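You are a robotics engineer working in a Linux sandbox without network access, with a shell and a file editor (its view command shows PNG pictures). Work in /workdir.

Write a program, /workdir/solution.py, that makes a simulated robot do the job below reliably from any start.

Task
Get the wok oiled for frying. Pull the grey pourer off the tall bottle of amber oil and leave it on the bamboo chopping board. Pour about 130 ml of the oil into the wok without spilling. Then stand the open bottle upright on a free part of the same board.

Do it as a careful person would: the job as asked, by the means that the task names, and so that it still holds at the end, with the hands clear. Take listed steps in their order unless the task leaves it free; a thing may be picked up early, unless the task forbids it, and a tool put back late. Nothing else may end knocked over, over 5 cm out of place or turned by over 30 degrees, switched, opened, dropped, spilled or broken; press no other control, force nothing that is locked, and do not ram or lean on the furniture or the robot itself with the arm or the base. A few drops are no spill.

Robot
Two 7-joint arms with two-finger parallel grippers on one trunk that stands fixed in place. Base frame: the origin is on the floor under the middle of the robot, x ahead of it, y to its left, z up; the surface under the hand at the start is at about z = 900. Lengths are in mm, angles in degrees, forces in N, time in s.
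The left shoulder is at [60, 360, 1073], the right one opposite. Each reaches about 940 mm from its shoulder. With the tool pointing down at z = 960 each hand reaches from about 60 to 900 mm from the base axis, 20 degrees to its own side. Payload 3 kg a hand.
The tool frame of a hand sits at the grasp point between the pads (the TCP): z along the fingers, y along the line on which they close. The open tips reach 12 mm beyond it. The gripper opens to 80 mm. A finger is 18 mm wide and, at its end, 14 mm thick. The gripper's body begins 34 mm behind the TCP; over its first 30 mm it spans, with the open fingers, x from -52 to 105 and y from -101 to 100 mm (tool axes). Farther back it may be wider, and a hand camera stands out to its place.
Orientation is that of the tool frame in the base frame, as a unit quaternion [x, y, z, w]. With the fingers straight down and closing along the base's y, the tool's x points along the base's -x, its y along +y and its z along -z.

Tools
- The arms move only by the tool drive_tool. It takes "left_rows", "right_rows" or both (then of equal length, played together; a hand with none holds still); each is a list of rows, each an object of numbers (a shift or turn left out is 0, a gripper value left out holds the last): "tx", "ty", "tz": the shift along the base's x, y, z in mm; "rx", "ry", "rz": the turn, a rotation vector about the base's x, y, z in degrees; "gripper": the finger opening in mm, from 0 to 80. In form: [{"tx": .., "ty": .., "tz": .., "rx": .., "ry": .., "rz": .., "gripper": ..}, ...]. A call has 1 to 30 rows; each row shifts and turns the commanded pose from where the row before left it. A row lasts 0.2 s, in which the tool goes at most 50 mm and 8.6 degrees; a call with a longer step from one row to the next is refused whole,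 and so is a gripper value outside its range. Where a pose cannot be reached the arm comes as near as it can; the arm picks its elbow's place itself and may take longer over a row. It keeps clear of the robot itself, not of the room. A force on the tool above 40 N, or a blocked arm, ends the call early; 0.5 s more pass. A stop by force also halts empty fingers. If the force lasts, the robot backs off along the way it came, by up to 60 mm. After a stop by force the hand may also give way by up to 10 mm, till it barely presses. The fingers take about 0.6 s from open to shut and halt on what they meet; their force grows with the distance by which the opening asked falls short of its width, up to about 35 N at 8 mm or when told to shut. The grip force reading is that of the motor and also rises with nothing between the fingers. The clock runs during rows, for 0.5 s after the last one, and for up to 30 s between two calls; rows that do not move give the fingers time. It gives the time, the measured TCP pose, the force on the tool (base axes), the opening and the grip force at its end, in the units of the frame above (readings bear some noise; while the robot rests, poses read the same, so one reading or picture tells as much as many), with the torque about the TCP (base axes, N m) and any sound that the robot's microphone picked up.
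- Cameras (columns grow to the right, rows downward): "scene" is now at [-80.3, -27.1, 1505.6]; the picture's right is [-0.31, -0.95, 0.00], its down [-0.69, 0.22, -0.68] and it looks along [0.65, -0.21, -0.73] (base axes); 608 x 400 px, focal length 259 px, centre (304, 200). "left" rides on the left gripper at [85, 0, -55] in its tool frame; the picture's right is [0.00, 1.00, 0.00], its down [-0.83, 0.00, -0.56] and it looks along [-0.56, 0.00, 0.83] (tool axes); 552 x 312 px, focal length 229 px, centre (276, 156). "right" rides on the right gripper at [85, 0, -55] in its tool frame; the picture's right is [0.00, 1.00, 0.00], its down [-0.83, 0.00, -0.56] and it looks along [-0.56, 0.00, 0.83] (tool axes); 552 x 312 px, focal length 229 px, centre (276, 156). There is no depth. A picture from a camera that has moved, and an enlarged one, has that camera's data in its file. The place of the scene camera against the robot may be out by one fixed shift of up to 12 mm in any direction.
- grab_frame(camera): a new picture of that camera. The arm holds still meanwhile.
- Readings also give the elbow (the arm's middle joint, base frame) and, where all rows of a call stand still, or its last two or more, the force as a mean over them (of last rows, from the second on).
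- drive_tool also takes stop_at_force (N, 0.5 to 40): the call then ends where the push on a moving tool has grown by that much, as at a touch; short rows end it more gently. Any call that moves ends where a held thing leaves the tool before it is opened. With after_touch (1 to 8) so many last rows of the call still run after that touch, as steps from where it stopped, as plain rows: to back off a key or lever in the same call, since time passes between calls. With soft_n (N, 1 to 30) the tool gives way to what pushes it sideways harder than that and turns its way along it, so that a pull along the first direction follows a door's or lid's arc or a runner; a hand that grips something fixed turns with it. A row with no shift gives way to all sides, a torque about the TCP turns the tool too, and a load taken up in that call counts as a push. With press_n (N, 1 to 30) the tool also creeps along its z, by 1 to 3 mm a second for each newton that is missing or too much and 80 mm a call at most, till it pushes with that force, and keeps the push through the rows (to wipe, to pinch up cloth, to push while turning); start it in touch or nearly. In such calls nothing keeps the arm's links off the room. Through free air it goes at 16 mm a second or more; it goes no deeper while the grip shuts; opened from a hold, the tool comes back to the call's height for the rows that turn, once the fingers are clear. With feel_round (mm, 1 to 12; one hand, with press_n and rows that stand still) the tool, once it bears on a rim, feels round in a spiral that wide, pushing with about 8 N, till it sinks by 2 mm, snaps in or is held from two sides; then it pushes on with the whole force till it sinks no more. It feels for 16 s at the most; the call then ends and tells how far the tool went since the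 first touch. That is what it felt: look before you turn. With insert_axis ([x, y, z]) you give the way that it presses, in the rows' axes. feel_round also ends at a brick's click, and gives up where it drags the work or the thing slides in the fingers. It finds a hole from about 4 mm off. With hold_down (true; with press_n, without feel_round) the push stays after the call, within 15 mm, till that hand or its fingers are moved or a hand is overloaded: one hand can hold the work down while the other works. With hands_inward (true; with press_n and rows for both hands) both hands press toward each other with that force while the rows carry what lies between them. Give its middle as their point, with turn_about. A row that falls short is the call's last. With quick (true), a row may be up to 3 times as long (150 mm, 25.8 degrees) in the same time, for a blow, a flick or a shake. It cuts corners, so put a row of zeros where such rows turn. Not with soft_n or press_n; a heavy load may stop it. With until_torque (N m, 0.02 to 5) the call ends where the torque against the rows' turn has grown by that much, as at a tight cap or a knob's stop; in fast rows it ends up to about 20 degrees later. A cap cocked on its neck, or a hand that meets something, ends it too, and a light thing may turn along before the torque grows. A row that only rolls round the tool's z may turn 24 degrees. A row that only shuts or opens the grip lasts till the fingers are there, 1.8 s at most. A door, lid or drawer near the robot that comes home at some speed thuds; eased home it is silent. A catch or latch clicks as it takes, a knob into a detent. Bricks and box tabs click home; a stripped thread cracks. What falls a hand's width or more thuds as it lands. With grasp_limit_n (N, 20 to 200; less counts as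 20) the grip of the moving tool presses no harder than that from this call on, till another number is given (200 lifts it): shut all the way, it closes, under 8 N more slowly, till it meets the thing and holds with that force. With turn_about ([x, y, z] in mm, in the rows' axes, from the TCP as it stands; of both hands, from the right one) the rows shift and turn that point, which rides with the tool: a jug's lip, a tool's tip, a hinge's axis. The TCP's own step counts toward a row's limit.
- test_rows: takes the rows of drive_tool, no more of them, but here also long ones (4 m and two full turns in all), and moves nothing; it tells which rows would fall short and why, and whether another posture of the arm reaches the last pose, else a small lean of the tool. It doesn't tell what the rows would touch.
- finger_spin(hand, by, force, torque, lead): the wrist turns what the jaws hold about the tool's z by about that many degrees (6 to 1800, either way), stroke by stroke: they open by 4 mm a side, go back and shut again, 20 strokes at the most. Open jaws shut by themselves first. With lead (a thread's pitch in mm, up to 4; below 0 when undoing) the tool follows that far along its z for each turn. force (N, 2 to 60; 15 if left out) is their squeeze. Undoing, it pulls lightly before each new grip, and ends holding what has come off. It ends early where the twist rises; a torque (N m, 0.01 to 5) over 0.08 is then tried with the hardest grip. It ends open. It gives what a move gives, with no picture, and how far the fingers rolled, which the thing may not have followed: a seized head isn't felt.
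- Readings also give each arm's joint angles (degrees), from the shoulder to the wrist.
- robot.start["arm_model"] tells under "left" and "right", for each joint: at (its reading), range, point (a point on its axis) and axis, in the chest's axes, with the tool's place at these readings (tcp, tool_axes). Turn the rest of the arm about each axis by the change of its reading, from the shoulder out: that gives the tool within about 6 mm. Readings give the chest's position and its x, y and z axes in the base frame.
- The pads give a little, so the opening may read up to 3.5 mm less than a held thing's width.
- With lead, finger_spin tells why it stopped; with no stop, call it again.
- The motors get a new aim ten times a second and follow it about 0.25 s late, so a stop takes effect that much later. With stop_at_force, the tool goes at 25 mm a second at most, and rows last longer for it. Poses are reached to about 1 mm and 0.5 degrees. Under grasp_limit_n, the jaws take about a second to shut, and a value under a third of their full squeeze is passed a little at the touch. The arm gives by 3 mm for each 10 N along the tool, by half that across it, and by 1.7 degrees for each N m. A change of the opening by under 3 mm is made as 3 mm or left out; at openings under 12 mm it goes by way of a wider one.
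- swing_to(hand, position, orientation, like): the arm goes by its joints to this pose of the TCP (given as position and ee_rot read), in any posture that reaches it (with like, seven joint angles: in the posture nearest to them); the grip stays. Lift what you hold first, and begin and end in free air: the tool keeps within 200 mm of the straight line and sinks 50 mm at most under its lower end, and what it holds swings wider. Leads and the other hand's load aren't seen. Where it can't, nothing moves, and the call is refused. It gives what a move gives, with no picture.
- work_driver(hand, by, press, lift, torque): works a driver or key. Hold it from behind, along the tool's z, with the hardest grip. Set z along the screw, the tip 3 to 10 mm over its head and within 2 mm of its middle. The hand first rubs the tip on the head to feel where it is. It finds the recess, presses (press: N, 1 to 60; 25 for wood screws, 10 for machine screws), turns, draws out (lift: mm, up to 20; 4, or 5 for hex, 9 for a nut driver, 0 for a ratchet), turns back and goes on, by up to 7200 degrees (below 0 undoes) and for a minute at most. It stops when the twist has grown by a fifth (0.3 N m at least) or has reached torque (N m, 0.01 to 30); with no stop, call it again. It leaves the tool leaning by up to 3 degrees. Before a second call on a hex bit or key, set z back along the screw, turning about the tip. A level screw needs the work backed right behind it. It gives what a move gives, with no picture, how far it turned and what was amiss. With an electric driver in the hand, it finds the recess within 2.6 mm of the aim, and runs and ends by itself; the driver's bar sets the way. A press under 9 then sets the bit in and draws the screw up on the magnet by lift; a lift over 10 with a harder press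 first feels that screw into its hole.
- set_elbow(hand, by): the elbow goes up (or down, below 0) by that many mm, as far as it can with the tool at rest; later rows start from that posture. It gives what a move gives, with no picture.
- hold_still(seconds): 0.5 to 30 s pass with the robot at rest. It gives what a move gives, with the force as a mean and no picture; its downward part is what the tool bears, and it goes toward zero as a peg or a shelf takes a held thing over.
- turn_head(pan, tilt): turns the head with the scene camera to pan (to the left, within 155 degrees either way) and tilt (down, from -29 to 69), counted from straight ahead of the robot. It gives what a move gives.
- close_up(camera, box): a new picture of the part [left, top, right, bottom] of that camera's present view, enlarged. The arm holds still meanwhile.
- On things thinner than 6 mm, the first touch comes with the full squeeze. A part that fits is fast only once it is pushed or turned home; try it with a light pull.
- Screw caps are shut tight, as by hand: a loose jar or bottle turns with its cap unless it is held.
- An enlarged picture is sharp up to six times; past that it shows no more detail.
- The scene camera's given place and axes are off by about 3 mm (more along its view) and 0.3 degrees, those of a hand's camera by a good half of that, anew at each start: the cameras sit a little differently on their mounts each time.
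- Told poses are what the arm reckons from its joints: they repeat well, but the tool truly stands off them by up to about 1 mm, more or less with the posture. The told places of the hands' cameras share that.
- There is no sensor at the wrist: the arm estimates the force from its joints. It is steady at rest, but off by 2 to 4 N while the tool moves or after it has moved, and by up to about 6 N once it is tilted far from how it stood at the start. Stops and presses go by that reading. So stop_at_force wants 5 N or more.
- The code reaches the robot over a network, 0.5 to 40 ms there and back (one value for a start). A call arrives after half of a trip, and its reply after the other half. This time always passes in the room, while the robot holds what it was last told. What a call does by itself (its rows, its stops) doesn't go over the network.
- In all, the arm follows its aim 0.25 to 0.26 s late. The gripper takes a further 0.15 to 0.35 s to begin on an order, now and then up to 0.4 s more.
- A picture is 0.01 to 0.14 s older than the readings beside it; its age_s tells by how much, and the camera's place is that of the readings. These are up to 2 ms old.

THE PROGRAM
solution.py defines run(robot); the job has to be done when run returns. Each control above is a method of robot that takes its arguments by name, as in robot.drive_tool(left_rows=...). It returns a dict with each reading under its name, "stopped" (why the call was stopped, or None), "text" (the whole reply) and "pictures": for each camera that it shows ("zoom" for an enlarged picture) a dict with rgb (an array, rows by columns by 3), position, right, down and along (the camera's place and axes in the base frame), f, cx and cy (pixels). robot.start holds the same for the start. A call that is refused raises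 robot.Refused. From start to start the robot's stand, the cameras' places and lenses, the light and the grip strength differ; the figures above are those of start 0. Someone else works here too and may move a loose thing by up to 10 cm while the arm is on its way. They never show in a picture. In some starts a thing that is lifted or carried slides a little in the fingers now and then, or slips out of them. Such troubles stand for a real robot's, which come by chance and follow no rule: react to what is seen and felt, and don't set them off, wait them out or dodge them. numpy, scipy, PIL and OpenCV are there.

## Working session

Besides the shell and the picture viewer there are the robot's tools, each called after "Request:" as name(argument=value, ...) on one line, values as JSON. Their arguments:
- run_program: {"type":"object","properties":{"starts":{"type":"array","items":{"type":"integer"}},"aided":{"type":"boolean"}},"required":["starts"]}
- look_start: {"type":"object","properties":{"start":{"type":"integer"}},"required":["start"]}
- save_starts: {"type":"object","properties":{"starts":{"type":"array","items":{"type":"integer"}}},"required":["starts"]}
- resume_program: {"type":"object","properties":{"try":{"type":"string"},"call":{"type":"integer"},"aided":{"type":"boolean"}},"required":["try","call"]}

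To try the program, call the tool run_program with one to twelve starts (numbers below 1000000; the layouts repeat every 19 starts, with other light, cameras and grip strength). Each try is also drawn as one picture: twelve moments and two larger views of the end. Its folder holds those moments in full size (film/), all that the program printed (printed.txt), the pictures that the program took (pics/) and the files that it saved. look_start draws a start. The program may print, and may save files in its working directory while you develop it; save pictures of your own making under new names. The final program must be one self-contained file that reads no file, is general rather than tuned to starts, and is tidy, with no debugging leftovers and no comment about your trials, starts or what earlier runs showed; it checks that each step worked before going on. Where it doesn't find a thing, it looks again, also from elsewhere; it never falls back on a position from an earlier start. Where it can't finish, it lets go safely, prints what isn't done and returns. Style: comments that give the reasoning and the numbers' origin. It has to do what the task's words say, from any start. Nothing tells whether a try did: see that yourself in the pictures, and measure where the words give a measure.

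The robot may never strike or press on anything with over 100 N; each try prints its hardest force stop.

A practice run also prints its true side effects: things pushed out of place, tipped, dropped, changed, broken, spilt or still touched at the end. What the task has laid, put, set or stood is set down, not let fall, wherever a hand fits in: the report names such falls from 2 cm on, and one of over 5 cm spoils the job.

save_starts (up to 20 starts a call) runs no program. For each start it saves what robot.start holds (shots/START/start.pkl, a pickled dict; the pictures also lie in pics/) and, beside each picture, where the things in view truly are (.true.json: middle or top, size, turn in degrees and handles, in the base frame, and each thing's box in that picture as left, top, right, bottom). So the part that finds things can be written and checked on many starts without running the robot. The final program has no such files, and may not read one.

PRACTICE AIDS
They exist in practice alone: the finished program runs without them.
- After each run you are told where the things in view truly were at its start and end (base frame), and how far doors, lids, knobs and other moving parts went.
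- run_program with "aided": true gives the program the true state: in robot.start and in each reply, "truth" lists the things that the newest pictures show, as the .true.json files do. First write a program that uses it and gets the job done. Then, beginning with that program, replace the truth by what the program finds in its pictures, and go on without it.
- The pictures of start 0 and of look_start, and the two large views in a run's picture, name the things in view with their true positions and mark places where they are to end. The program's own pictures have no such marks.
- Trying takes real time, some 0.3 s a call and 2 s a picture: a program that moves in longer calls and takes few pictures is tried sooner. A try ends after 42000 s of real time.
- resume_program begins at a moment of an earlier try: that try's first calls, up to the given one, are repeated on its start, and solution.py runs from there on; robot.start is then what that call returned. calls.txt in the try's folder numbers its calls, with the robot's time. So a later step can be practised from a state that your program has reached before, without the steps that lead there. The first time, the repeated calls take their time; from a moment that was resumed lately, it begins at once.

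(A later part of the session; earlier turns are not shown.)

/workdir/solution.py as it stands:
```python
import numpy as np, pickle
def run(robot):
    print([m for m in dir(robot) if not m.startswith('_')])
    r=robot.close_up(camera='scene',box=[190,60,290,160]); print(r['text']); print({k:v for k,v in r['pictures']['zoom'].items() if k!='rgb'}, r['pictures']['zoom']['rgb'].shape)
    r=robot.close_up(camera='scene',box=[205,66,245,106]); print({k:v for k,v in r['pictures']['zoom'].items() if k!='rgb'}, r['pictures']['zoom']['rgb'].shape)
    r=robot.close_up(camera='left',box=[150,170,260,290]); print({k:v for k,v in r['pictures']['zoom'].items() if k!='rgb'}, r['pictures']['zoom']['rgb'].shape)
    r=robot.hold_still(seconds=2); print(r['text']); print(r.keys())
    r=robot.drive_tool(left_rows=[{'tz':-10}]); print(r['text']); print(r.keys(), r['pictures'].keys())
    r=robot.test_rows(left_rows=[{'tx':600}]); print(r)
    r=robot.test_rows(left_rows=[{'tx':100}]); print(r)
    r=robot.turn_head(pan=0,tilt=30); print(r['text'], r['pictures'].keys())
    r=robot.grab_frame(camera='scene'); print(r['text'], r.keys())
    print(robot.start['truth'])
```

Request:
run_program(starts=[0], aided=true)

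```text
start 0: the program ran to its end; ended at 5 s after 9 calls; force stops 0; side effects: none; picture: runs/002_start0/film.png
truly, at the start (base frame, mm): oil bottle middle [840.0, -50.0, 1013.0], turned -90.0 degrees; wok middle [490.0, -421.0, 1016.0], turned -148.0 degrees; bamboo chopping board middle [780.0, 260.0, 909.0], turned -90.0 degrees; pourer lid middle [840.0, -55.0, 1156.0], turned to -0.0 degrees (shut 0.0, open 75.0); oil pourer middle [840.0, -50.0, 1140.0], turned -90.0 degrees; dial middle [660.0, -115.0, 948.0], turned to 0.0 degrees (shut 0.0, open 355.0); kitchen timer middle [660.0, -115.0, 917.0], turned -90.0 degrees; bottle cap middle [880.0, -135.0, 1053.0], turned -100.0 degrees
truly, at the end (base frame, mm): oil bottle middle [840.0, -50.0, 1013.0], turned -90.0 degrees; wok middle [490.0, -421.0, 1016.0], turned -148.0 degrees; bamboo chopping board middle [780.0, 260.0, 909.0], turned -90.0 degrees; pourer lid middle [840.0, -55.0, 1156.0], turned to -0.0 degrees (shut 0.0, open 75.0); oil pourer middle [840.0, -50.0, 1140.0], turned -90.0 degrees; dial middle [660.0, -115.0, 948.0], turned to 0.0 degrees (shut 0.0, open 355.0); kitchen timer middle [660.0, -115.0, 917.0], turned -90.0 degrees; bottle cap middle [880.0, -135.0, 1053.0], turned -100.0 degrees
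truly, parts that move: pourer lid turns from 0 (shut) to 75 (open) degrees: -0 at the start, -0 to -0 on the way, -0 at the end; dial turns from 0 (shut) to 355 (open) degrees: 0 at the start, 0 to 0 on the way, 0 at the end
.0], 'moves': 'turns', 'axis': [0.0, 0.0, -1.0], 'pivot': [660.0, -115.0, 939.0], 'now': 0.0, 'shut_open': [0.0, 355.0]}, {'name': 'kitchen timer', 'centre': [660.0, -115.0, 917.0], 'size': [62.0, 62.0, 34.0], 'yaw': -90.0, 'tilt': 0, 'foot_top_z': [900.0, 934.0]}, {'name': 'bottle cap', 'centre': [880.0, -135.0, 1053.0], 'size': [31.0, 31.0, 16.0], 'yaw': -100.0, 'tilt': 0, 'foot_top_z': [1045.0, 1061.0]}], 'pictures': {}}
time_s: 4.6
left_position: [468.6, 124.7, 1344.7]
left_ee_rot: [0.0, 1.0, 0.0, 0.001]
left_wrist_force: [2.0, -1.3, -1.0]
left_torque: [0.01, 0.24, 0.15]
left_opening: 80.1
left_grasp_force: 0.1
left_joint angles: [15.6, -11.2, 12.1, 90.2, 2.4, 100.7, 27.9]
left_elbow: [72.1, 339.1, 1398.9]
right_position: [558.3, -253.6, 1299.3]
right_ee_rot: [0.0, 1.0, 0.0, 0.0]
right_wrist_force: [-0.1, 0.1, -0.1]
right_torque: [-0.01, -0.01, 0.0]
right_opening: 80.1
right_grasp_force: 0.1
right_joint angles: [5.9, -6.9, 5.7, 92.7, 0.6, 94.1, 11.5]
right_elbow: [103.1, -347.0, 1397.1]
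chest position: [-0.0, 0.1, 1073.1]
chest axes: [[1.0, 0.0, 0.0], [0.0, 1.0, 0.0], [0.0, 0.0, 1.0]]
head pan, tilt: [0.0, 29.9] dict_keys([])
taken dict_keys(['stopped', 'text', 'taken', 'truth', 'pictures'])
[{'name': 'oil bottle', 'centre': [840.0, -50.0, 1013.0], 'size': [64.0, 63.0, 226.0], 'yaw': -90.0, 'tilt': 0, 'foot_top_z': [900.0, 1126.0]}, {'name': 'wok', 'centre': [490.0, -421.0, 1016.0], 'size': [562.0, 320.0, 136.0], 'yaw': -148.0, 'tilt': 0, 'foot_top_z': [948.0, 1084.0], 'handles': [[318.0, -528.0, 1058.0]]}, {'name': 'bamboo chopping board', 'centre': [780.0, 260.0, 909.0], 'size': [460.0, 340.0, 18.0], 'yaw': -90.0, 'tilt': 0, 'foot_top_z': [900.0, 918.0]}, {'name': 'pourer lid', 'centre': [840.0, -55.0, 1156.0], 'handles': [[840.0, -36.0, 1154.0]], 'moves': 'turns', 'axis': [1.0, 0.0, 0.0], 'pivot': [840.0, -60.0, 1153.0], 'now': -0.0, 'shut_open': [0.0, 75.0]}, {'name': 'oil pourer', 'centre': [840.0, -50.0, 1140.0], 'size': [28.0, 28.0, 26.0], 'yaw': -90.0, 'tilt': 0, 'foot_top_z': [1127.0, 1153.0]}, {'name': 'dial', 'centre': [660.0, -115.0, 948.0], 'moves': 'turns', 'axis': [0.0, 0.0, -1.0], 'pivot': [660.0, -115.0, 939.0], 'now': 0.0, 'shut_open': [0.0, 355.0]}, {'name': 'kitchen timer', 'centre': [660.0, -115.0, 917.0], 'size': [62.0, 62.0, 34.0], 'yaw': -90.0, 'tilt': 0, 'foot_top_z': [900.0, 934.0]}, {'name': 'bottle cap', 'centre': [880.0, -135.0, 1053.0], 'size': [31.0, 31.0, 16.0], 'yaw': -100.0, 'tilt': 0, 'foot_top_z': [1045.0, 1061.0]}]
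```

```bash
cd /workdir; ls -R runs/002_start0 | head -50; cut -c1-900 runs/002_start0/printed.txt | head -90; cat runs/002_start0/calls.txt
```

```text
runs/002_start0:
calls.txt
film
film.png
pics
printed.txt
solution.py

runs/002_start0/film:
00_0s.png
01_0s.png
02_0s.png
03_5s.png
04_5s.png
05_5s.png
06_5s.png
07_5s.png
08_5s.png
09_5s.png
10_5s.png
11_5s.png

runs/002_start0/pics:
000_left.json
000_left.png
000_right.json
000_right.png
000_scene.json
000_scene.png
001_zoom.json
001_zoom.png
002_zoom.json
002_zoom.png
003_zoom.json
003_zoom.png
009_scene.json
009_scene.png
['Refused', 'start']
4.00 times; it has an f, cx and cy of its own
{'position': array([ -80.3,  -27.1, 1505.6]), 'right': array([-0.3078, -0.9514,  0.    ]), 'down': array([-0.6946,  0.2247, -0.6834]), 'along': array([ 0.6502, -0.2103, -0.7301]), 'f': 1037.6, 'cx': 560.0, 'cy': 560.0, 'age_s': 0.09} (400, 608, 3)
{'position': array([ -80.3,  -27.1, 1505.6]), 'right': array([-0.3078, -0.9514,  0.    ]), 'down': array([-0.6946,  0.2247, -0.6834]), 'along': array([ 0.6502, -0.2103, -0.7301]), 'f': 2593.9, 'cx': 1094.0, 'cy': 1340.0, 'age_s': 0.087} (400, 608, 3)
{'position': array([ 382.6,  124.4, 1409.8]), 'right': array([ 1.e-03,  1.e+00, -7.e-04]), 'down': array([ 8.262e-01, -4.000e-04,  5.633e-01]), 'along': array([ 0.5633, -0.0011, -0.8262]), 'f': 595.1, 'cx': 460.6, 'cy': -36.4, 'age_s': 0.099} (312, 552, 3)
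time_s: 2.6
left_position: [468.4, 124.6, 1354.5]
left_ee_rot: [0.0, 1.0, 0.0, 0.001]
left_wrist_force: [0.1, 0.0, 0.0]
left_mean force: [0.01, -0.02, 0.02]
left_torque: [0.0, 0.01, 0.0]
left_opening: 80.1
left_grasp_force: 0.0
left_joint angles: [15.6, -10.4, 12.2, 87.8, 2.2, 102.3, 28.0]
left_elbow: [76.8, 337.0, 1398.1]
right_position: [558.3, -253.6, 1299.3]
right_ee_rot: [0.0, 1.0, 0.0, 0.0]
right_wrist_force: [-0.1, 0.1, -0.1]
right_mean force: [-0.09, 0.13, -0.16]
right_torque: [-0.01, -0.01, 0.0]
right_opening: 80.1
right_grasp_force: 0.1
right_joint angles: [5.9, -6.9, 5.7, 92.7, 0.6, 94.1, 11.5]
right_elbow: [103.1, -347.0, 1397.1]
chest position: [-0.0, 0.1, 1073.1]
chest axes: [[1.0, 0.0, 0.0], [0.0, 1.0, 0.0], [0.0, 0.0, 1.0]]
head pan, tilt: [-17.9, 46.9]
dict_keys(['stopped', 'text', 'time_s', 'left_position', 'left_ee_rot', 'left_wrist_force', 'left_mean force', 'left_torque', 'left_opening', 'left_grasp_force', 'left_joint angles', 'left_elbow', 'right_position', 'right_ee_rot', 'right_wrist_force', 'right_mean force', 'right_torque', 'right_opening', 'right_grasp_force', 'right_joint angles', 'right_elbow', 'chest position', 'chest axes', 'head pan, tilt', 'truth', 'pictures'])
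time_s: 3.3
left_position: [468.5, 124.6, 1344.8]
left_ee_rot: [0.0, 1.0, -0.001, 0.001]
left_wrist_force: [1.9, -1.3, -1.0]
left_torque: [0.01, 0.24, 0.14]
left_opening: 80.1
left_grasp_force: 0.1
left_joint angles: [15.6, -11.2, 12.1, 90.2, 2.4, 100.6, 27.9]
left_elbow: [72.1, 339.1, 1398.9]
right_position: [558.2, -253.6, 1299.4]
right_ee_rot: [0.0, 1.0, 0.0, 0.0]
right_wrist_force: [-0.1, 0.1, -0.1]
right_torque: [-0.01, -0.01, 0.0]
right_opening: 80.1
right_grasp_force: 0.1
right_joint angles: [5.9, -6.9, 5.7, 92.7, 0.6, 94.1, 11.5]
right_elbow: [103.1, -347.0, 1397.1]
left joints allow a turn about the tool's z of: [240.0, -90.0]
chest position: [-0.0, 0.1, 1073.1]
chest axes: [[1.0, 0.0, 0.0], [0.0, 1.0, 0.0], [0.0, 0.0, 1.0]]
head pan, tilt: [-17.9, 46.9]
dict_keys(['stopped', 'text', 'time_s', 'left_position', 'left_ee_rot', 'left_wrist_force', 'left_torque', 'left_opening', 'left_grasp_force', 'left_joint angles', 'left_elbow', 'right_position', 'right_ee_rot', 'right_wrist_force', 'right_torque', 'right_opening', 'right_grasp_force', 'right_joint angles', 'right_elbow', "left joints allow a turn about the tool's z of", 'chest position', 'chest axes', 'head pan, tilt', 'truth', 'pictures']) dict_keys([])
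{'stopped': None, 'text': 'left hand would fall short: row 1 (row 1: the arm is stretched; short by 428.0 mm and 0.0 degrees; no clear posture reaches the last pose from here)', 'left hand would fall short': 'row 1 (row 1: the arm is stretched; short by 428.0 mm and 0.0 degrees; no clear posture reaches the last pose from here)', 'truth': [{'name': 'oil bottle', 'centre': [840.0, -50.0, 1013.0], 'size': [64.0, 63.0, 226.0], 'yaw': -90.0, 'tilt': 0, 'foot_top_z': [900.0, 1126.0]}, {'name': 'wok', 'centre': [490.0, -421.0, 1016.0], 'size': [562.0, 320.0, 136.0], 'yaw': -148.0, 'tilt': 0, 'foot_top_z': [948.0, 1084.0], 'handles': [[318.0, -528.0, 1058.0]]}, {'name': 'bamboo chopping board', 'centre': [780.0, 260.0, 909.0], 'size': [460.0, 340.0, 18.0], 'yaw': -90.0, 'tilt': 0, 'foot_top_z': [900.0, 918.0]}, {'name': 'pourer lid', 'centre': [840.0, -55.0, 1156.0], 'handles': [[840.0, -36.0, 
{'stopped': None, 'text': 'every row is in reach', 'every row is in reach': '', 'truth': [{'name': 'oil bottle', 'centre': [840.0, -50.0, 1013.0], 'size': [64.0, 63.0, 226.0], 'yaw': -90.0, 'tilt': 0, 'foot_top_z': [900.0, 1126.0]}, {'name': 'wok', 'centre': [490.0, -421.0, 1016.0], 'size': [562.0, 320.0, 136.0], 'yaw': -148.0, 'tilt': 0, 'foot_top_z': [948.0, 1084.0], 'handles': [[318.0, -528.0, 1058.0]]}, {'name': 'bamboo chopping board', 'centre': [780.0, 260.0, 909.0], 'size': [460.0, 340.0, 18.0], 'yaw': -90.0, 'tilt': 0, 'foot_top_z': [900.0, 918.0]}, {'name': 'pourer lid', 'centre': [840.0, -55.0, 1156.0], 'handles': [[840.0, -36.0, 1154.0]], 'moves': 'turns', 'axis': [1.0, 0.0, 0.0], 'pivot': [840.0, -60.0, 1153.0], 'now': -0.0, 'shut_open': [0.0, 75.0]}, {'name': 'oil pourer', 'centre': [840.0, -50.0, 1140.0], 'size': [28.0, 28.0, 26.0], 'yaw': -90.0, 'tilt': 0, 'foot_top_z': [1
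time_s: 4.6
left_position: [468.6, 124.7, 1344.7]
left_ee_rot: [0.0, 1.0, 0.0, 0.001]
left_wrist_force: [2.0, -1.3, -1.0]
left_torque: [0.01, 0.24, 0.15]
left_opening: 80.1
left_grasp_force: 0.1
left_joint angles: [15.6, -11.2, 12.1, 90.2, 2.4, 100.7, 27.9]
left_elbow: [72.1, 339.1, 1398.9]
right_position: [558.3, -253.6, 1299.3]
right_ee_rot: [0.0, 1.0, 0.0, 0.0]
right_wrist_force: [-0.1, 0.1, -0.1]
right_torque: [-0.01, -0.01, 0.0]
right_opening: 80.1
right_grasp_force: 0.1
right_joint angles: [5.9, -6.9, 5.7, 92.7, 0.6, 94.1, 11.5]
right_elbow: [103.1, -347.0, 1397.1]
chest position: [-0.0, 0.1, 1073.1]
chest axes: [[1.0, 0.0, 0.0], [0.0, 1.0, 0.0], [0.0, 0.0, 1.0]]
head pan, tilt: [0.0, 29.9] dict_keys([])
taken dict_keys(['stopped', 'text', 'taken', 'truth', 'pictures'])
[{'name': 'oil bottle', 'centre': [840.0, -50.0, 1013.0], 'size': [64.0, 63.0, 226.0], 'yaw': -90.0, 'tilt': 0, 'foot_top_z': [900.0, 1126.0]}, {'name': 'wok', 'centre': [490.0, -421.0, 1016.0], 'size': [562.0, 320.0, 136.0], 'yaw': -148.0, 'tilt': 0, 'foot_top_z': [948.0, 1084.0], 'handles': [[318.0, -528.0, 1058.0]]}, {'name': 'bamboo chopping board', 'centre': [780.0, 260.0, 909.0], 'size': [460.0, 340.0, 18.0], 'yaw': -90.0, 'tilt': 0, 'foot_top_z': [900.0, 918.0]}, {'name': 'pourer lid', 'centre': [840.0, -55.0, 1156.0], 'handles': [[840.0, -36.0, 1154.0]], 'moves': 'turns', 'axis': [1.0, 0.0, 0.0], 'pivot': [840.0, -60.0, 1153.0], 'now': -0.0, 'shut_open': [0.0, 75.0]}, {'name': 'oil pourer', 'centre': [840.0, -50.0, 1140.0], 'size': [28.0, 28.0, 26.0], 'yaw': -90.0, 'tilt': 0, 'foot_top_z': [1127.0, 1153.0]}, {'name': 'dial', 'centre': [660.0, -115.0, 948.0], 'moves': 'turns', 'ax
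1 0.0 s close_up
2 0.1 s close_up
3 0.1 s close_up
4 2.6 s hold_still
5 3.3 s drive_tool
6 3.4 s test_rows
7 3.4 s test_rows
8 4.6 s turn_head
9 4.6 s grab_frame
```

View /workdir/runs/002_start0/pics/001_zoom.png

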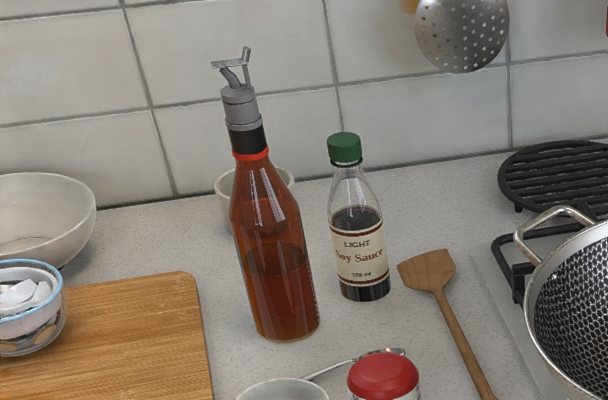

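View /workdir/runs/002_start0/pics/002_zoom.png

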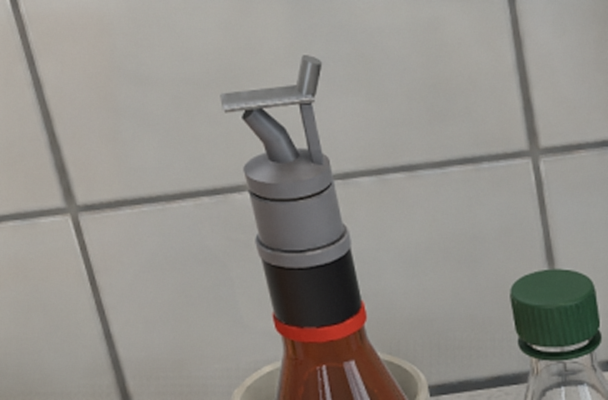

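View /workdir/runs/002_start0/pics/003_zoom.png

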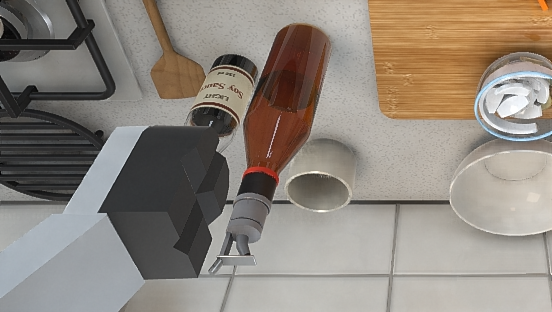

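View /workdir/runs/002_start0/film.png

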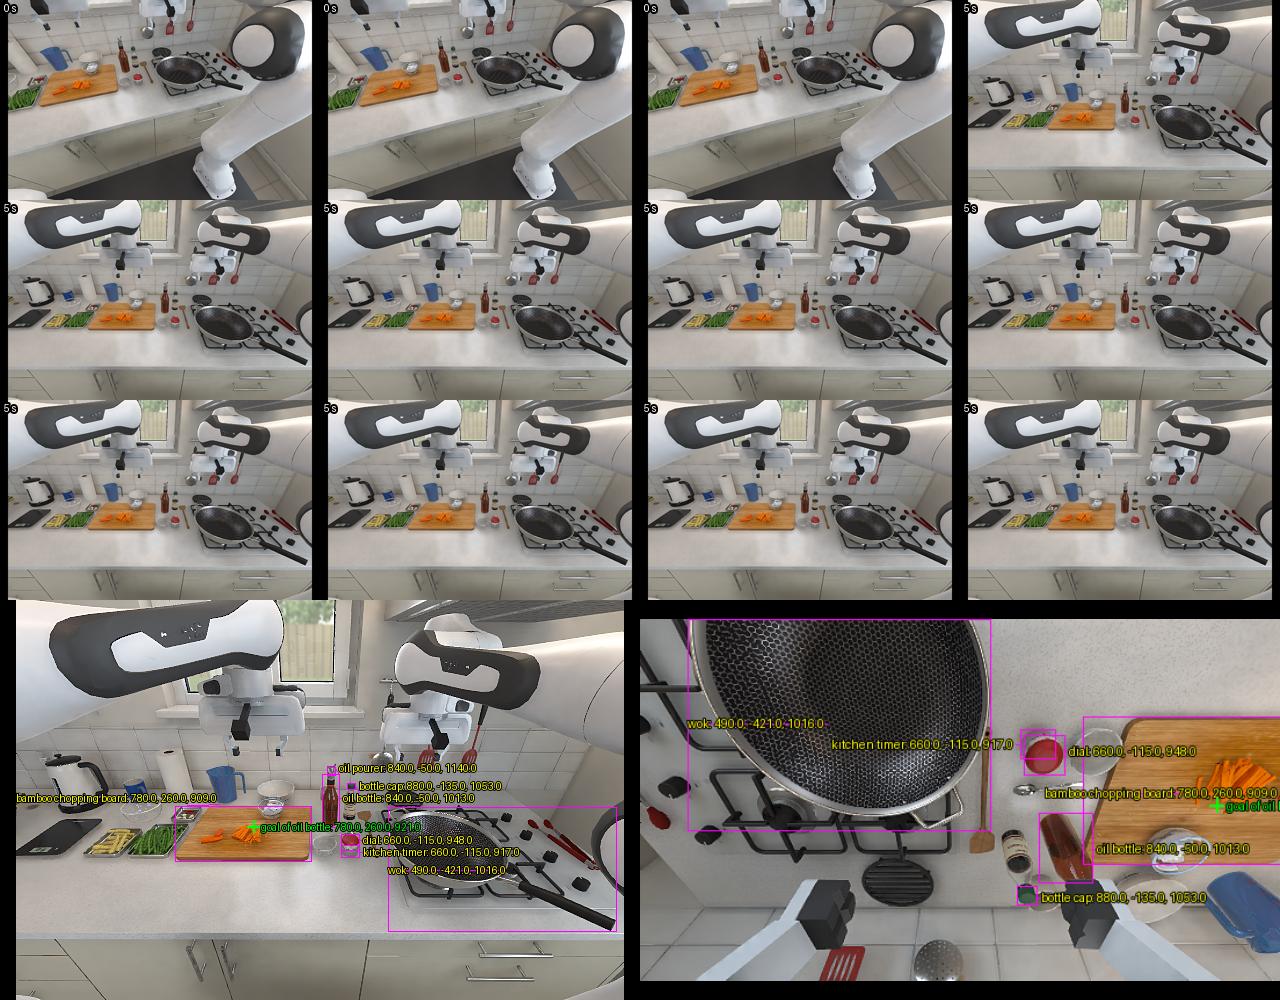

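View /workdir/runs/002_start0/pics/009_scene.png

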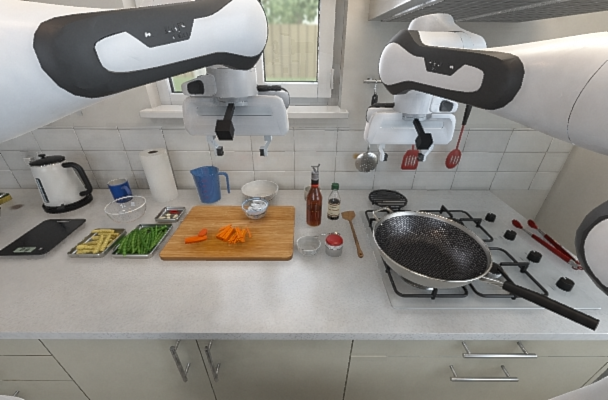

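```bash
cd /workdir; cat > util.py <<'E'
import json, numpy as np, cv2
def load(path):
    c=json.load(open(path+'.json'))
    for k in ['position','right','down','along']: c[k]=np.array(c[k],float)
    c['rgb']=cv2.imread(path+'.png')[:,:,::-1].copy()
    return c
def proj(c,P):
    d=np.asarray(P,float)-c['position']
    z=d@c['along']
    return np.stack([c['cx']+c['f']*(d@c['right'])/z, c['cy']+c['f']*(d@c['down'])/z],-1)
def ray(c,u,v):
    d=c['along']+(u-c['cx'])/c['f']*c['right']+(v-c['cy'])/c['f']*c['down']
    return d/np.linalg.norm(d)
def onz(c,u,v,z):
    d=ray(c,u,v); return c['position']+d*(z-c['position'][2])/d[2]
def circ(cx,cy,z,r,n=60):
    a=np.linspace(0,2*np.pi,n); return np.stack([cx+r*np.cos(a),cy+r*np.sin(a),np.full(n,z)],-1)
E
python3 -c "
from util import *
out=[]
for n,k in [('002_zoom',2),('001_zoom',2)]:
    c=load('runs/002_start0/pics/'+n)
    im=cv2.resize(c['rgb'][:,:,::-1],None,fx=k,fy=k,interpolation=cv2.INTER_CUBIC)
    for z,r in [(900,32),(1126,14),(1153,14),(1100,14),(1080,14),(1000,32)]:
        p=proj(c,circ(840,-50,z,r))*k
        cv2.polylines(im,[p.astype(np.int32)],True,(0,255,0),1); cv2.putText(im,str(z),tuple(p[45].astype(int)),0,.5,(255,0,0))
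    out.append(im)
cv2.imwrite('pics/a.png',np.vstack(out))
"
```

```text
(no output)
```

View /workdir/pics/a.png

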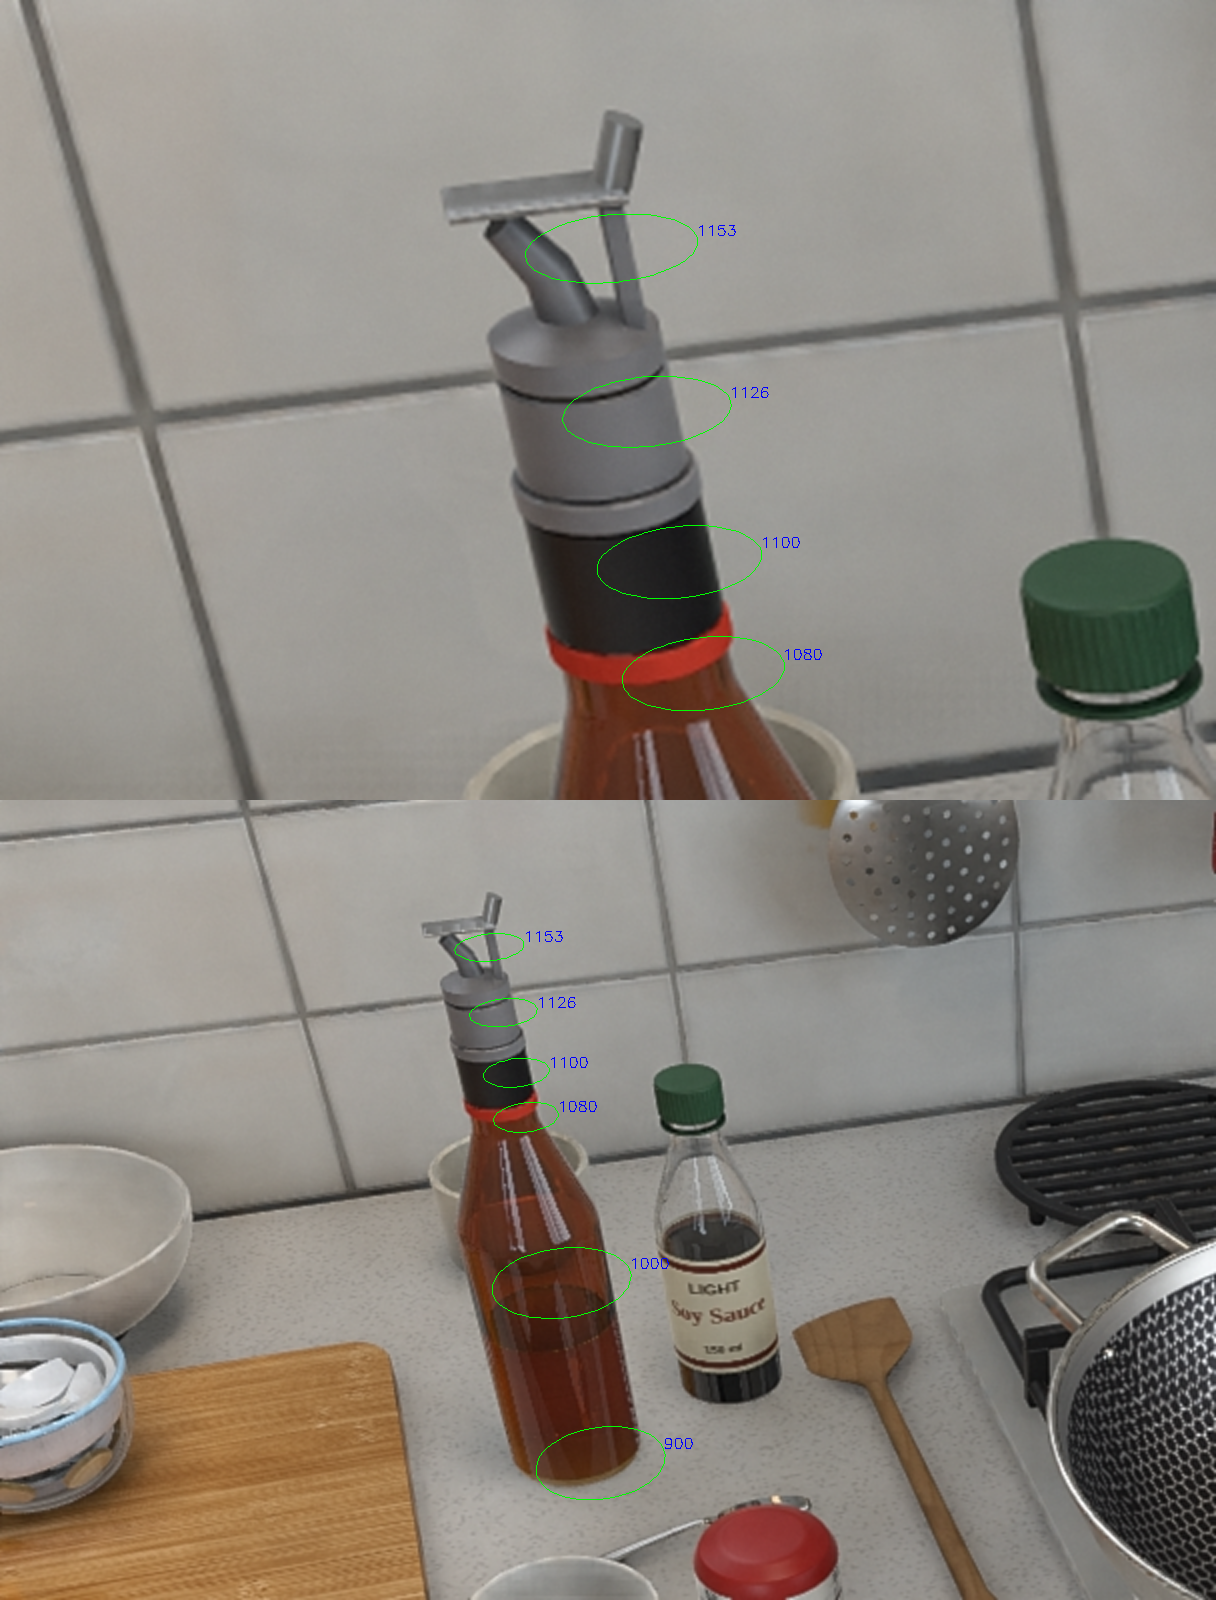

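```bash
cd /workdir; cat > kin.py <<'E'
import pickle, numpy as np
from scipy.spatial.transform import Rotation as Rot
from scipy.optimize import least_squares
S=pickle.load(open('shots/0/start.pkl','rb'))
class Arm:
    def __init__(s,side,S=S):
        m=S['arm_model'][side]; s.side=side
        s.at=np.array(m['at']); s.rng=np.array(m['range']); s.pt=np.array(m['point'])+[0,0,1073]; s.ax=np.array(m['axis'])
        s.ax/=np.linalg.norm(s.ax,axis=1)[:,None]
        s.tcp=np.array(m['tcp'])+[0,0,1073]; s.R0=np.array(m['tool_axes']).T
    def fk(s,q,pts=False):
        R=np.eye(3); t=np.zeros(3); P=[]
        Rs=Rot.from_rotvec(s.ax*np.radians(np.asarray(q)-s.at)[:,None]).as_matrix()
        for i in range(7):
            P.append(R@s.pt[i]+t)
            t=t+R@(s.pt[i]-Rs[i]@s.pt[i]); R=R@Rs[i]
        if pts: return R@s.tcp+t,R@s.R0,np.array(P)
        return R@s.tcp+t,R@s.R0
    def ik(s,p,R,q0,w=0.02,margin=3):
        def f(q):
            a,b=s.fk(q)
            return np.r_[a-p,200*Rot.from_matrix(b@R.T).as_rotvec(),w*(q-q0)]
        lo,hi=s.rng[:,0]+margin,s.rng[:,1]-margin
        r=least_squares(f,np.clip(q0,lo+.1,hi-.1),bounds=(lo,hi),max_nfev=60)
        return r.x,np.linalg.norm(r.fun[:6])
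def side(yaw,pitch=0,roll=0):
    # tool z level along yaw, pitched down; tool x up
    R=np.array([[0,0,1],[0,-1,0],[1,0,0]],float)
    return Rot.from_euler('ZY',[yaw,pitch],degrees=True).as_matrix()@R@Rot.from_euler('z',roll,degrees=True).as_matrix()
def down(yaw,lean=0):
    R=np.array([[-1,0,0],[0,1,0],[0,0,-1]],float)
    return Rot.from_euler('ZY',[yaw,-lean],degrees=True).as_matrix()@R
def sols(A,p,R,n=30,seed=0):
    rs=np.random.RandomState(seed); out=[]
    for i in range(n):
        q0=rs.uniform(A.rng[:,0],A.rng[:,1]); q0[:2]*=.6
        q,e=A.ik(np.array(p,float),R,q0,w=0.005)
        if e<1: out.append(q)
    return out
def show(A,q):
    p,R,P=A.fk(q,True)
    print(np.round(q).astype(int),'elbow',np.round(P[3]).astype(int),'wrist',np.round(P[4]).astype(int))
E
python3 -c "
from kin import *
L=Arm('left');Rr=Arm('right')
for A,p,yaw in [(L,[840,-50,1005],-25),(L,[790,50,1005],-25),(L,[840,-50,1005],-45),(Rr,[840,50,1005],10)]:
    print(A.side,p,yaw)
    for q in sorted(sols(A,p,side(yaw,5),40),key=lambda q:q[4]):
        if A.fk(q,True)[2][4][2]>990 and A.fk(q,True)[2][3][2]>1000: show(A,q)
"
```

```text
left [840, -50, 1005] -25
left [790, 50, 1005] -25
left [840, -50, 1005] -45
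[-10  95  95  72  19 -18  65] elbow [ 385  335 1051] wrist [ 640   37 1060]
[ -7  82  81  52 115  -3 -13] elbow [ 382  315 1105] wrist [ 713  104 1109]
[ -6  76  71  55 118   2  -5] elbow [ 379  315 1125] wrist [ 705   95 1110]
[  0  64  49  60 125  12  10] elbow [ 368  299 1164] wrist [ 689   80 1110]
[  2  61  43  61 127  14  13] elbow [ 363  292 1173] wrist [ 685   76 1108]
[  8  57  31  63 131  19  20] elbow [ 354  276 1187] wrist [ 678   70 1106]
[ 10  56  29  63 131  20  21] elbow [ 352  271 1190] wrist [ 677   68 1105]
[ 18  53  14  65 136  25  28] elbow [ 339  248 1201] wrist [ 670   62 1100]
[ 28  51  -2  67 141  30  35] elbow [ 325  222 1206] wrist [ 662   55 1094]
[ 47  55 -32  70 150  38  50] elbow [ 296  169 1194] wrist [ 650   45 1080]
[-128  -58  141   71  153   40   54] elbow [ 288  155 1186] wrist [ 647   42 1075]
right [840, 50, 1005] 10
[   1   60   44   71 -155   42  -57] elbow [ 362 -297 1180] wrist [ 654  -58 1071]
[   4   58   39   71 -153   40  -54] elbow [ 357 -287 1187] wrist [ 654  -55 1075]
[   9   55   30   70 -149   38  -49] elbow [ 349 -271 1196] wrist [ 653  -51 1080]
[  14   53   23   69 -147   36  -46] elbow [ 342 -257 1201] wrist [ 653  -47 1084]
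[  16   53   20   69 -146   35  -44] elbow [ 340 -252 1202] wrist [ 653  -46 1086]
[  19   52   16   69 -144   34  -42] elbow [ 335 -243 1204] wrist [ 653  -43 1088]
[  26   51    4   67 -141   31  -37] elbow [ 325 -223 1206] wrist [ 652  -37 1093]
[  32   52   -6   66 -138   28  -33] elbow [ 317 -206 1204] wrist [ 652  -31 1097]
[  40   53  -19   65 -134   24  -27] elbow [ 306 -186 1198] wrist [ 651  -24 1101]
[  45   55  -26   64 -131   21  -23] elbow [ 300 -174 1193] wrist [ 650  -19 1104]
[-127  -60  139   62 -126   15  -15] elbow [ 289 -151 1176] wrist [ 648   -8 1108]
[-123  -65  128   60 -122   11   -9] elbow [ 283 -137 1159] wrist [ 647    2 1110]
```

```bash
cd /workdir; python3 -c "
from util import *
c=load('runs/002_start0/pics/009_scene')
print(c['position'])
for n,u,v in [('counter back',290,189),('counter front',300,335),('front L',20,335)]: print(n,onz(c,u,v,900).round())
for n,u,v in [('hood back left',370,20),('hood back right',608,12),('sill',345,113),('ladle',366,161),('spat',410,168)]:
    d=ray(c,u,v); print(n,(c['position']+d*(1040-c['position'][0])/d[0]).round())
from scipy.optimize import least_squares
L=load('shots/0/pics/000_left');R=load('shots/0/pics/000_right')
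im=cv2.resize(R['rgb'][:,:,::-1],None,fx=2,fy=2); im2=cv2.resize(L['rgb'][:,:,::-1],None,fx=2,fy=2); im3=cv2.resize(c['rgb'][100:350,:552,::-1],None,fx=2,fy=2)
for cc,i,o in [(R,im,0),(L,im2,0),(c,im3,100)]:
    p=(proj(cc,circ(565,-375,1035,160))-[0,o])*2; cv2.polylines(i,[p.astype(np.int32)],True,(0,255,0),1)
cv2.imwrite('pics/a.png',np.vstack([im,im2,im3]))
"
python3 -c "
from kin import *
Rr=Arm('right')
def best(A,p,R,q0):
    q,e=A.ik(np.array(p,float),R,np.array(q0,float),w=0.02); print(p,round(e,1),end=' '); show(A,q); return q
q0=[15,53,20,69,-146,35,-44]
for b in [(840,50),(840,-50),(790,0),(900,120),(740,-130)]:
  for yaw in [-10,0,10]:
    print(yaw,end=' ');best(Rr,[*b,1005],side(yaw,5),q0)
"
```

```text
[ -63.1   -0.  1533.8]
counter back [1155.   74.  900.]
counter front [342.  10. 900.]
front L [342. 731. 900.]
hood back left [1040. -231. 1627.]
hood back right [ 1040. -1052.  1650.]
sill [1040. -168. 1312.]
ladle [1040. -280. 1102.]
spat [1040. -485. 1068.]
-10 [840, 50, 1005] 0.0 [  20   57   23   66 -126   56  -59] elbow [ 337 -226 1184] wrist [ 628   11 1068]
0 [840, 50, 1005] 0.0 [  18   54   21   69 -134   45  -52] elbow [ 337 -240 1198] wrist [ 638  -20 1076]
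10 [840, 50, 1005] 0.0 [  16   53   20   69 -146   35  -44] elbow [ 340 -252 1202] wrist [ 653  -45 1086]
-10 [840, -50, 1005] 0.0 [  13   45   18   83 -131   52  -48] elbow [ 326 -270 1240] wrist [ 631  -79 1082]
0 [840, -50, 1005] 0.0 [  11   44   17   84 -142   43  -40] elbow [ 325 -283 1247] wrist [ 640 -107 1090]
10 [840, -50, 1005] 0.0 [   7   44   20   83 -158   35  -32] elbow [ 329 -298 1247] wrist [ 651 -130 1098]
-10 [790, 0, 1005] 0.0 [  17   42   20   89 -128   58  -48] elbow [ 308 -253 1256] wrist [ 581  -29 1082]
0 [790, 0, 1005] 0.0 [  15   40   19   91 -138   49  -42] elbow [ 307 -266 1265] wrist [ 590  -58 1089]
10 [790, 0, 1005] 0.0 [  12   39   20   91 -152   41  -34] elbow [ 309 -280 1268] wrist [ 602  -83 1096]
-10 [900, 120, 1005] 35.6 [  20   88   68   27 -159   52  -84] elbow [ 331 -179 1055] wrist [ 658   38 1034]
0 [900, 120, 1005] 27.6 [  18   87   66   26 -159   41  -84] elbow [ 337 -189 1055] wrist [ 673   14 1034]
10 [900, 120, 1005] 26.5 [  16   87   66   26 -161   30  -83] elbow [ 345 -201 1055] wrist [ 689  -13 1035]
-10 [740, -130, 1005] 0.0 [  11   25   16  114 -136   56  -33] elbow [ 258 -300 1326] wrist [ 535 -143 1097]
0 [740, -130, 1005] 0.0 [   7   24   16  115 -150   49  -26] elbow [ 255 -312 1330] wrist [ 541 -168 1102]
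10 [740, -130, 1005] 6.4 [  53   27  -34  113 -161   39    1] elbow [ 220 -225 1323] wrist [ 543 -155 1110]
```

View /workdir/pics/a.png

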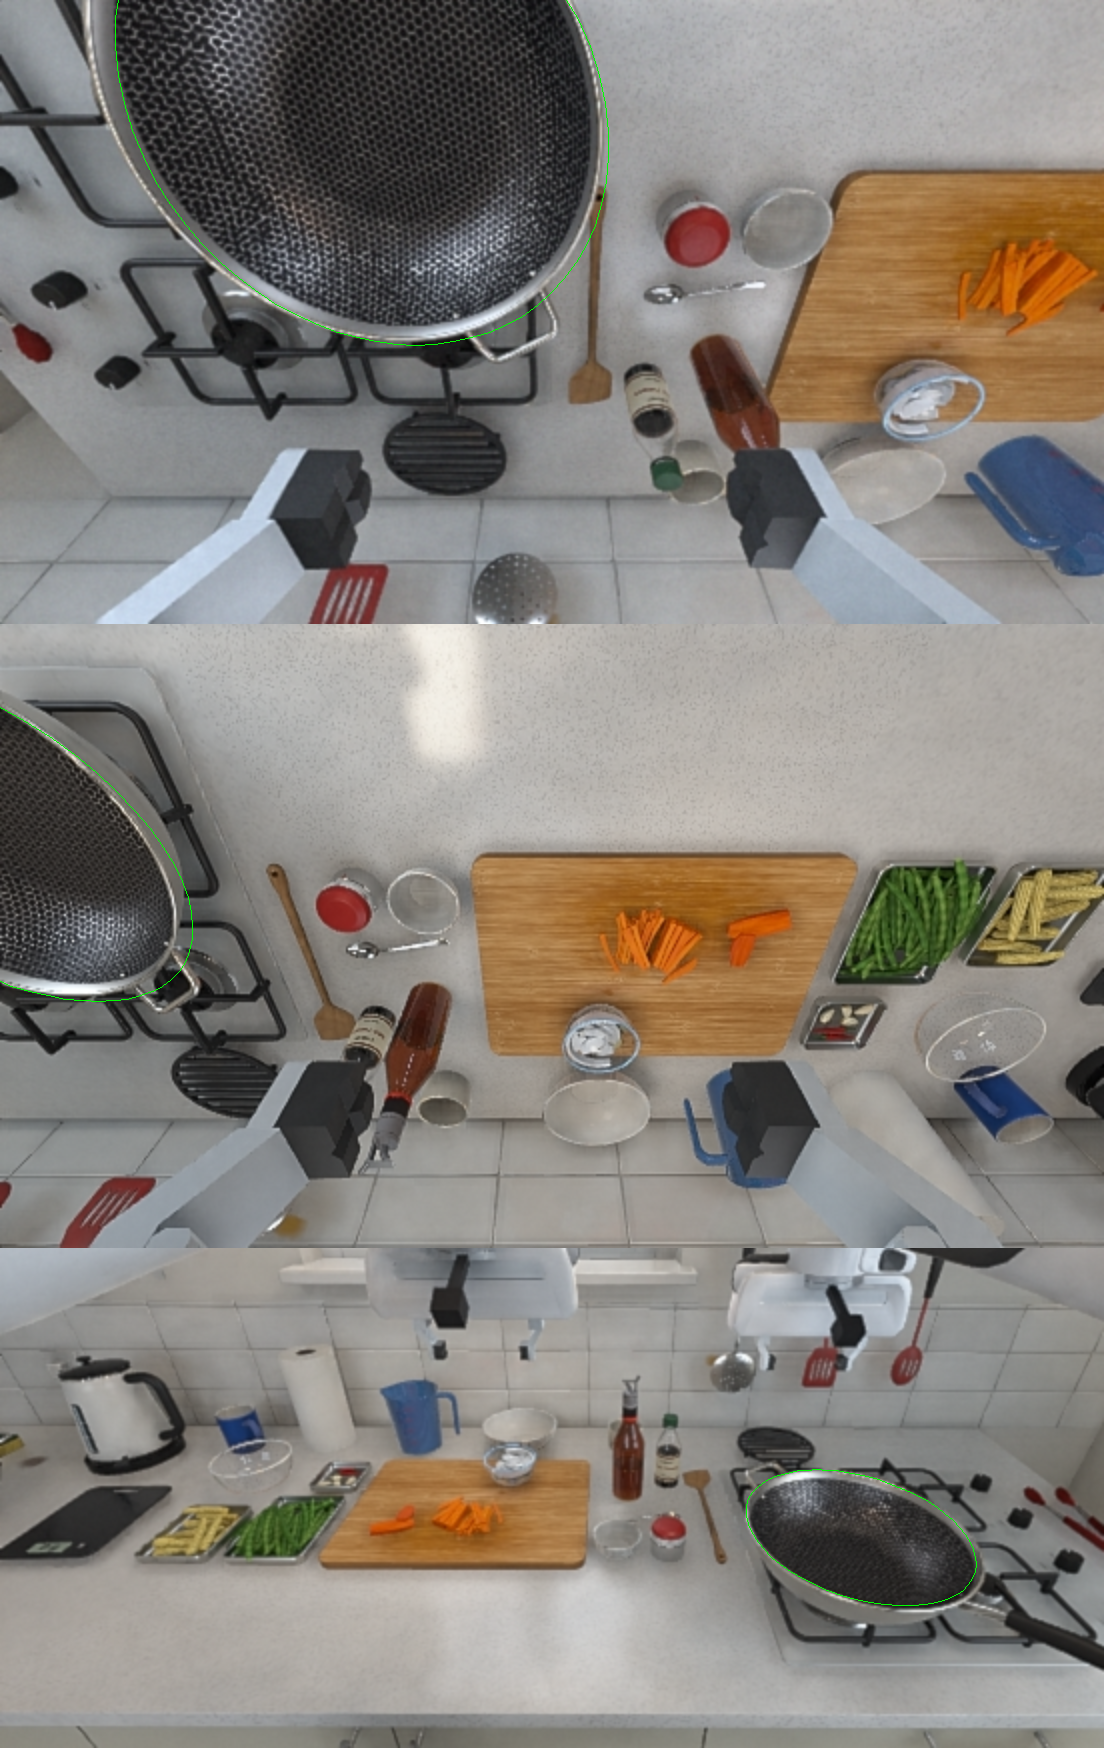

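```bash
cd /workdir; cat > base.py <<'E'
import numpy as np, pickle
from scipy.spatial.transform import Rotation as Rot
def side(yaw,pitch=0,roll=0):
    R=np.array([[0,0,1],[0,-1,0],[1,0,0]],float)
    return Rot.from_euler('ZY',[yaw,pitch],degrees=True)*Rot.from_matrix(R)*Rot.from_euler('z',roll,degrees=True)
def down(yaw,lean=0):
    R=np.array([[-1,0,0],[0,1,0],[0,0,-1]],float)
    return Rot.from_euler('ZY',[yaw,-lean],degrees=True)*Rot.from_matrix(R)
class B:
    def __init__(s,robot):
        s.r=robot; s.s=robot.start
        if 'left_position' not in s.s: s.hold(.5)
    def upd(s,r,tag=None):
        s.s=r
        if r['stopped']: print('STOP',r['stopped'])
        if 'sound' in r['text'] or 'heard' in r['text']: print([l for l in r['text'].split('\n') if 'sound' in l or 'heard' in l])
        return r
    def pose(s,h): return np.array(s.s[h+'_position'],float),Rot.from_quat(s.s[h+'_ee_rot'])
    def show(s,h,tag=''):
        r=s.s; print(tag,r['time_s'],h,r[h+'_position'],'F',r.get(h+'_mean force',r[h+'_wrist_force']),'T',r[h+'_torque'],'g',r[h+'_opening'],r[h+'_grasp_force'],np.round(r[h+'_joint angles']).astype(int).tolist())
    def move(s,h,p=None,R=None,v=30,w=6,g=None,**k):
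        p0,R0=s.pose(h)
        d=np.zeros(3) if p is None else np.array(p,float)-p0
        a=np.zeros(3) if R is None else (R*R0.inv()).as_rotvec(degrees=True)
        n=max(1,int(np.ceil(max(np.linalg.norm(d)/v,np.linalg.norm(a)/w))))
        row=dict(zip(['tx','ty','tz','rx','ry','rz'],[float(x)/n for x in [*d,*a]]))
        if g is not None: row['gripper']=g
        while n>0:
            m=min(n,30); n-=m
            r=s.upd(s.r.drive_tool(**{h+'_rows':[row]*m},**k))
            if r['stopped']: break
        return r
    def grip(s,h,g,**k): return s.upd(s.r.drive_tool(**{h+'_rows':[{'gripper':g},{},{}]},**k))
    def hold(s,t): return s.upd(s.r.hold_still(seconds=t))
    def swing(s,h,p,R,like): return s.upd(s.r.swing_to(hand=h,position=[float(x) for x in p],orientation=R.as_quat().tolist(),like=like))
    def pic(s,c): return s.r.grab_frame(camera=c)['pictures'][c]
    def zoom(s,c,box): return s.r.close_up(camera=c,box=[int(x) for x in box])['pictures']['zoom']
def proj(c,P):
    d=np.asarray(P,float)-c['position']
    z=d@c['along']
    return np.stack([c['cx']+c['f']*(d@c['right'])/z, c['cy']+c['f']*(d@c['down'])/z],-1)
def zoom_at(b,cam,c,P,half):
    u,v=proj(c,P); r=half*c['f']/((np.array(P)-c['position'])@c['along'])
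    H,W=c['rgb'].shape[:2]
    return b.zoom(cam,[max(0,u-r),max(0,v-r),min(W,u+r),min(H,v+r)])
def thing(r,n): return [t for t in r['truth'] if t['name']==n][0]
E
cat base.py - > solution.py <<'E'
def run(robot):
    b=B(robot)
    bt=np.array(thing(robot.start,'oil bottle')['centre'])
    b.move('left',[450,380,1330],v=45); b.show('left')
    b.upd(robot.turn_head(pan=0,tilt=32))
    b.swing('right',[bt[0]-230,bt[1],1200],side(0,5),[15,30,19,100,-138,49,-42]); b.show('right')
    b.pic('scene')
    c=b.pic('right')
    b.move('right',[bt[0]-200,bt[1],1120]); b.show('right')
    c=b.pic('right')
    zoom_at(b,'right',c,[bt[0],bt[1],1130],45)
    zoom_at(b,'right',c,[bt[0],bt[1],1020],130)
    b.move('right',[bt[0]-100,bt[1],1120]); b.show('right')
    b.move('right',[bt[0]-100,bt[1],1040]); b.show('right')
    c=b.pic('right')
    b.move('right',[bt[0]-60,bt[1],1015]); b.show('right')
    c=b.pic('right')
    b.move('right',[bt[0]-1,bt[1],1010],v=10); b.show('right')
    c=b.pic('right')
    b.hold(2); b.show('right','open')
    b.grip('right',0); b.show('right','grip')
    b.hold(2); b.show('right','grip')
    b.move('right',b.pose('right')[0]+[0,0,20],v=5); b.show('right')
    b.hold(2); b.show('right','lift')
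    c=b.pic('right')
    b.pic('scene')
E
```

```text
(no output)
```

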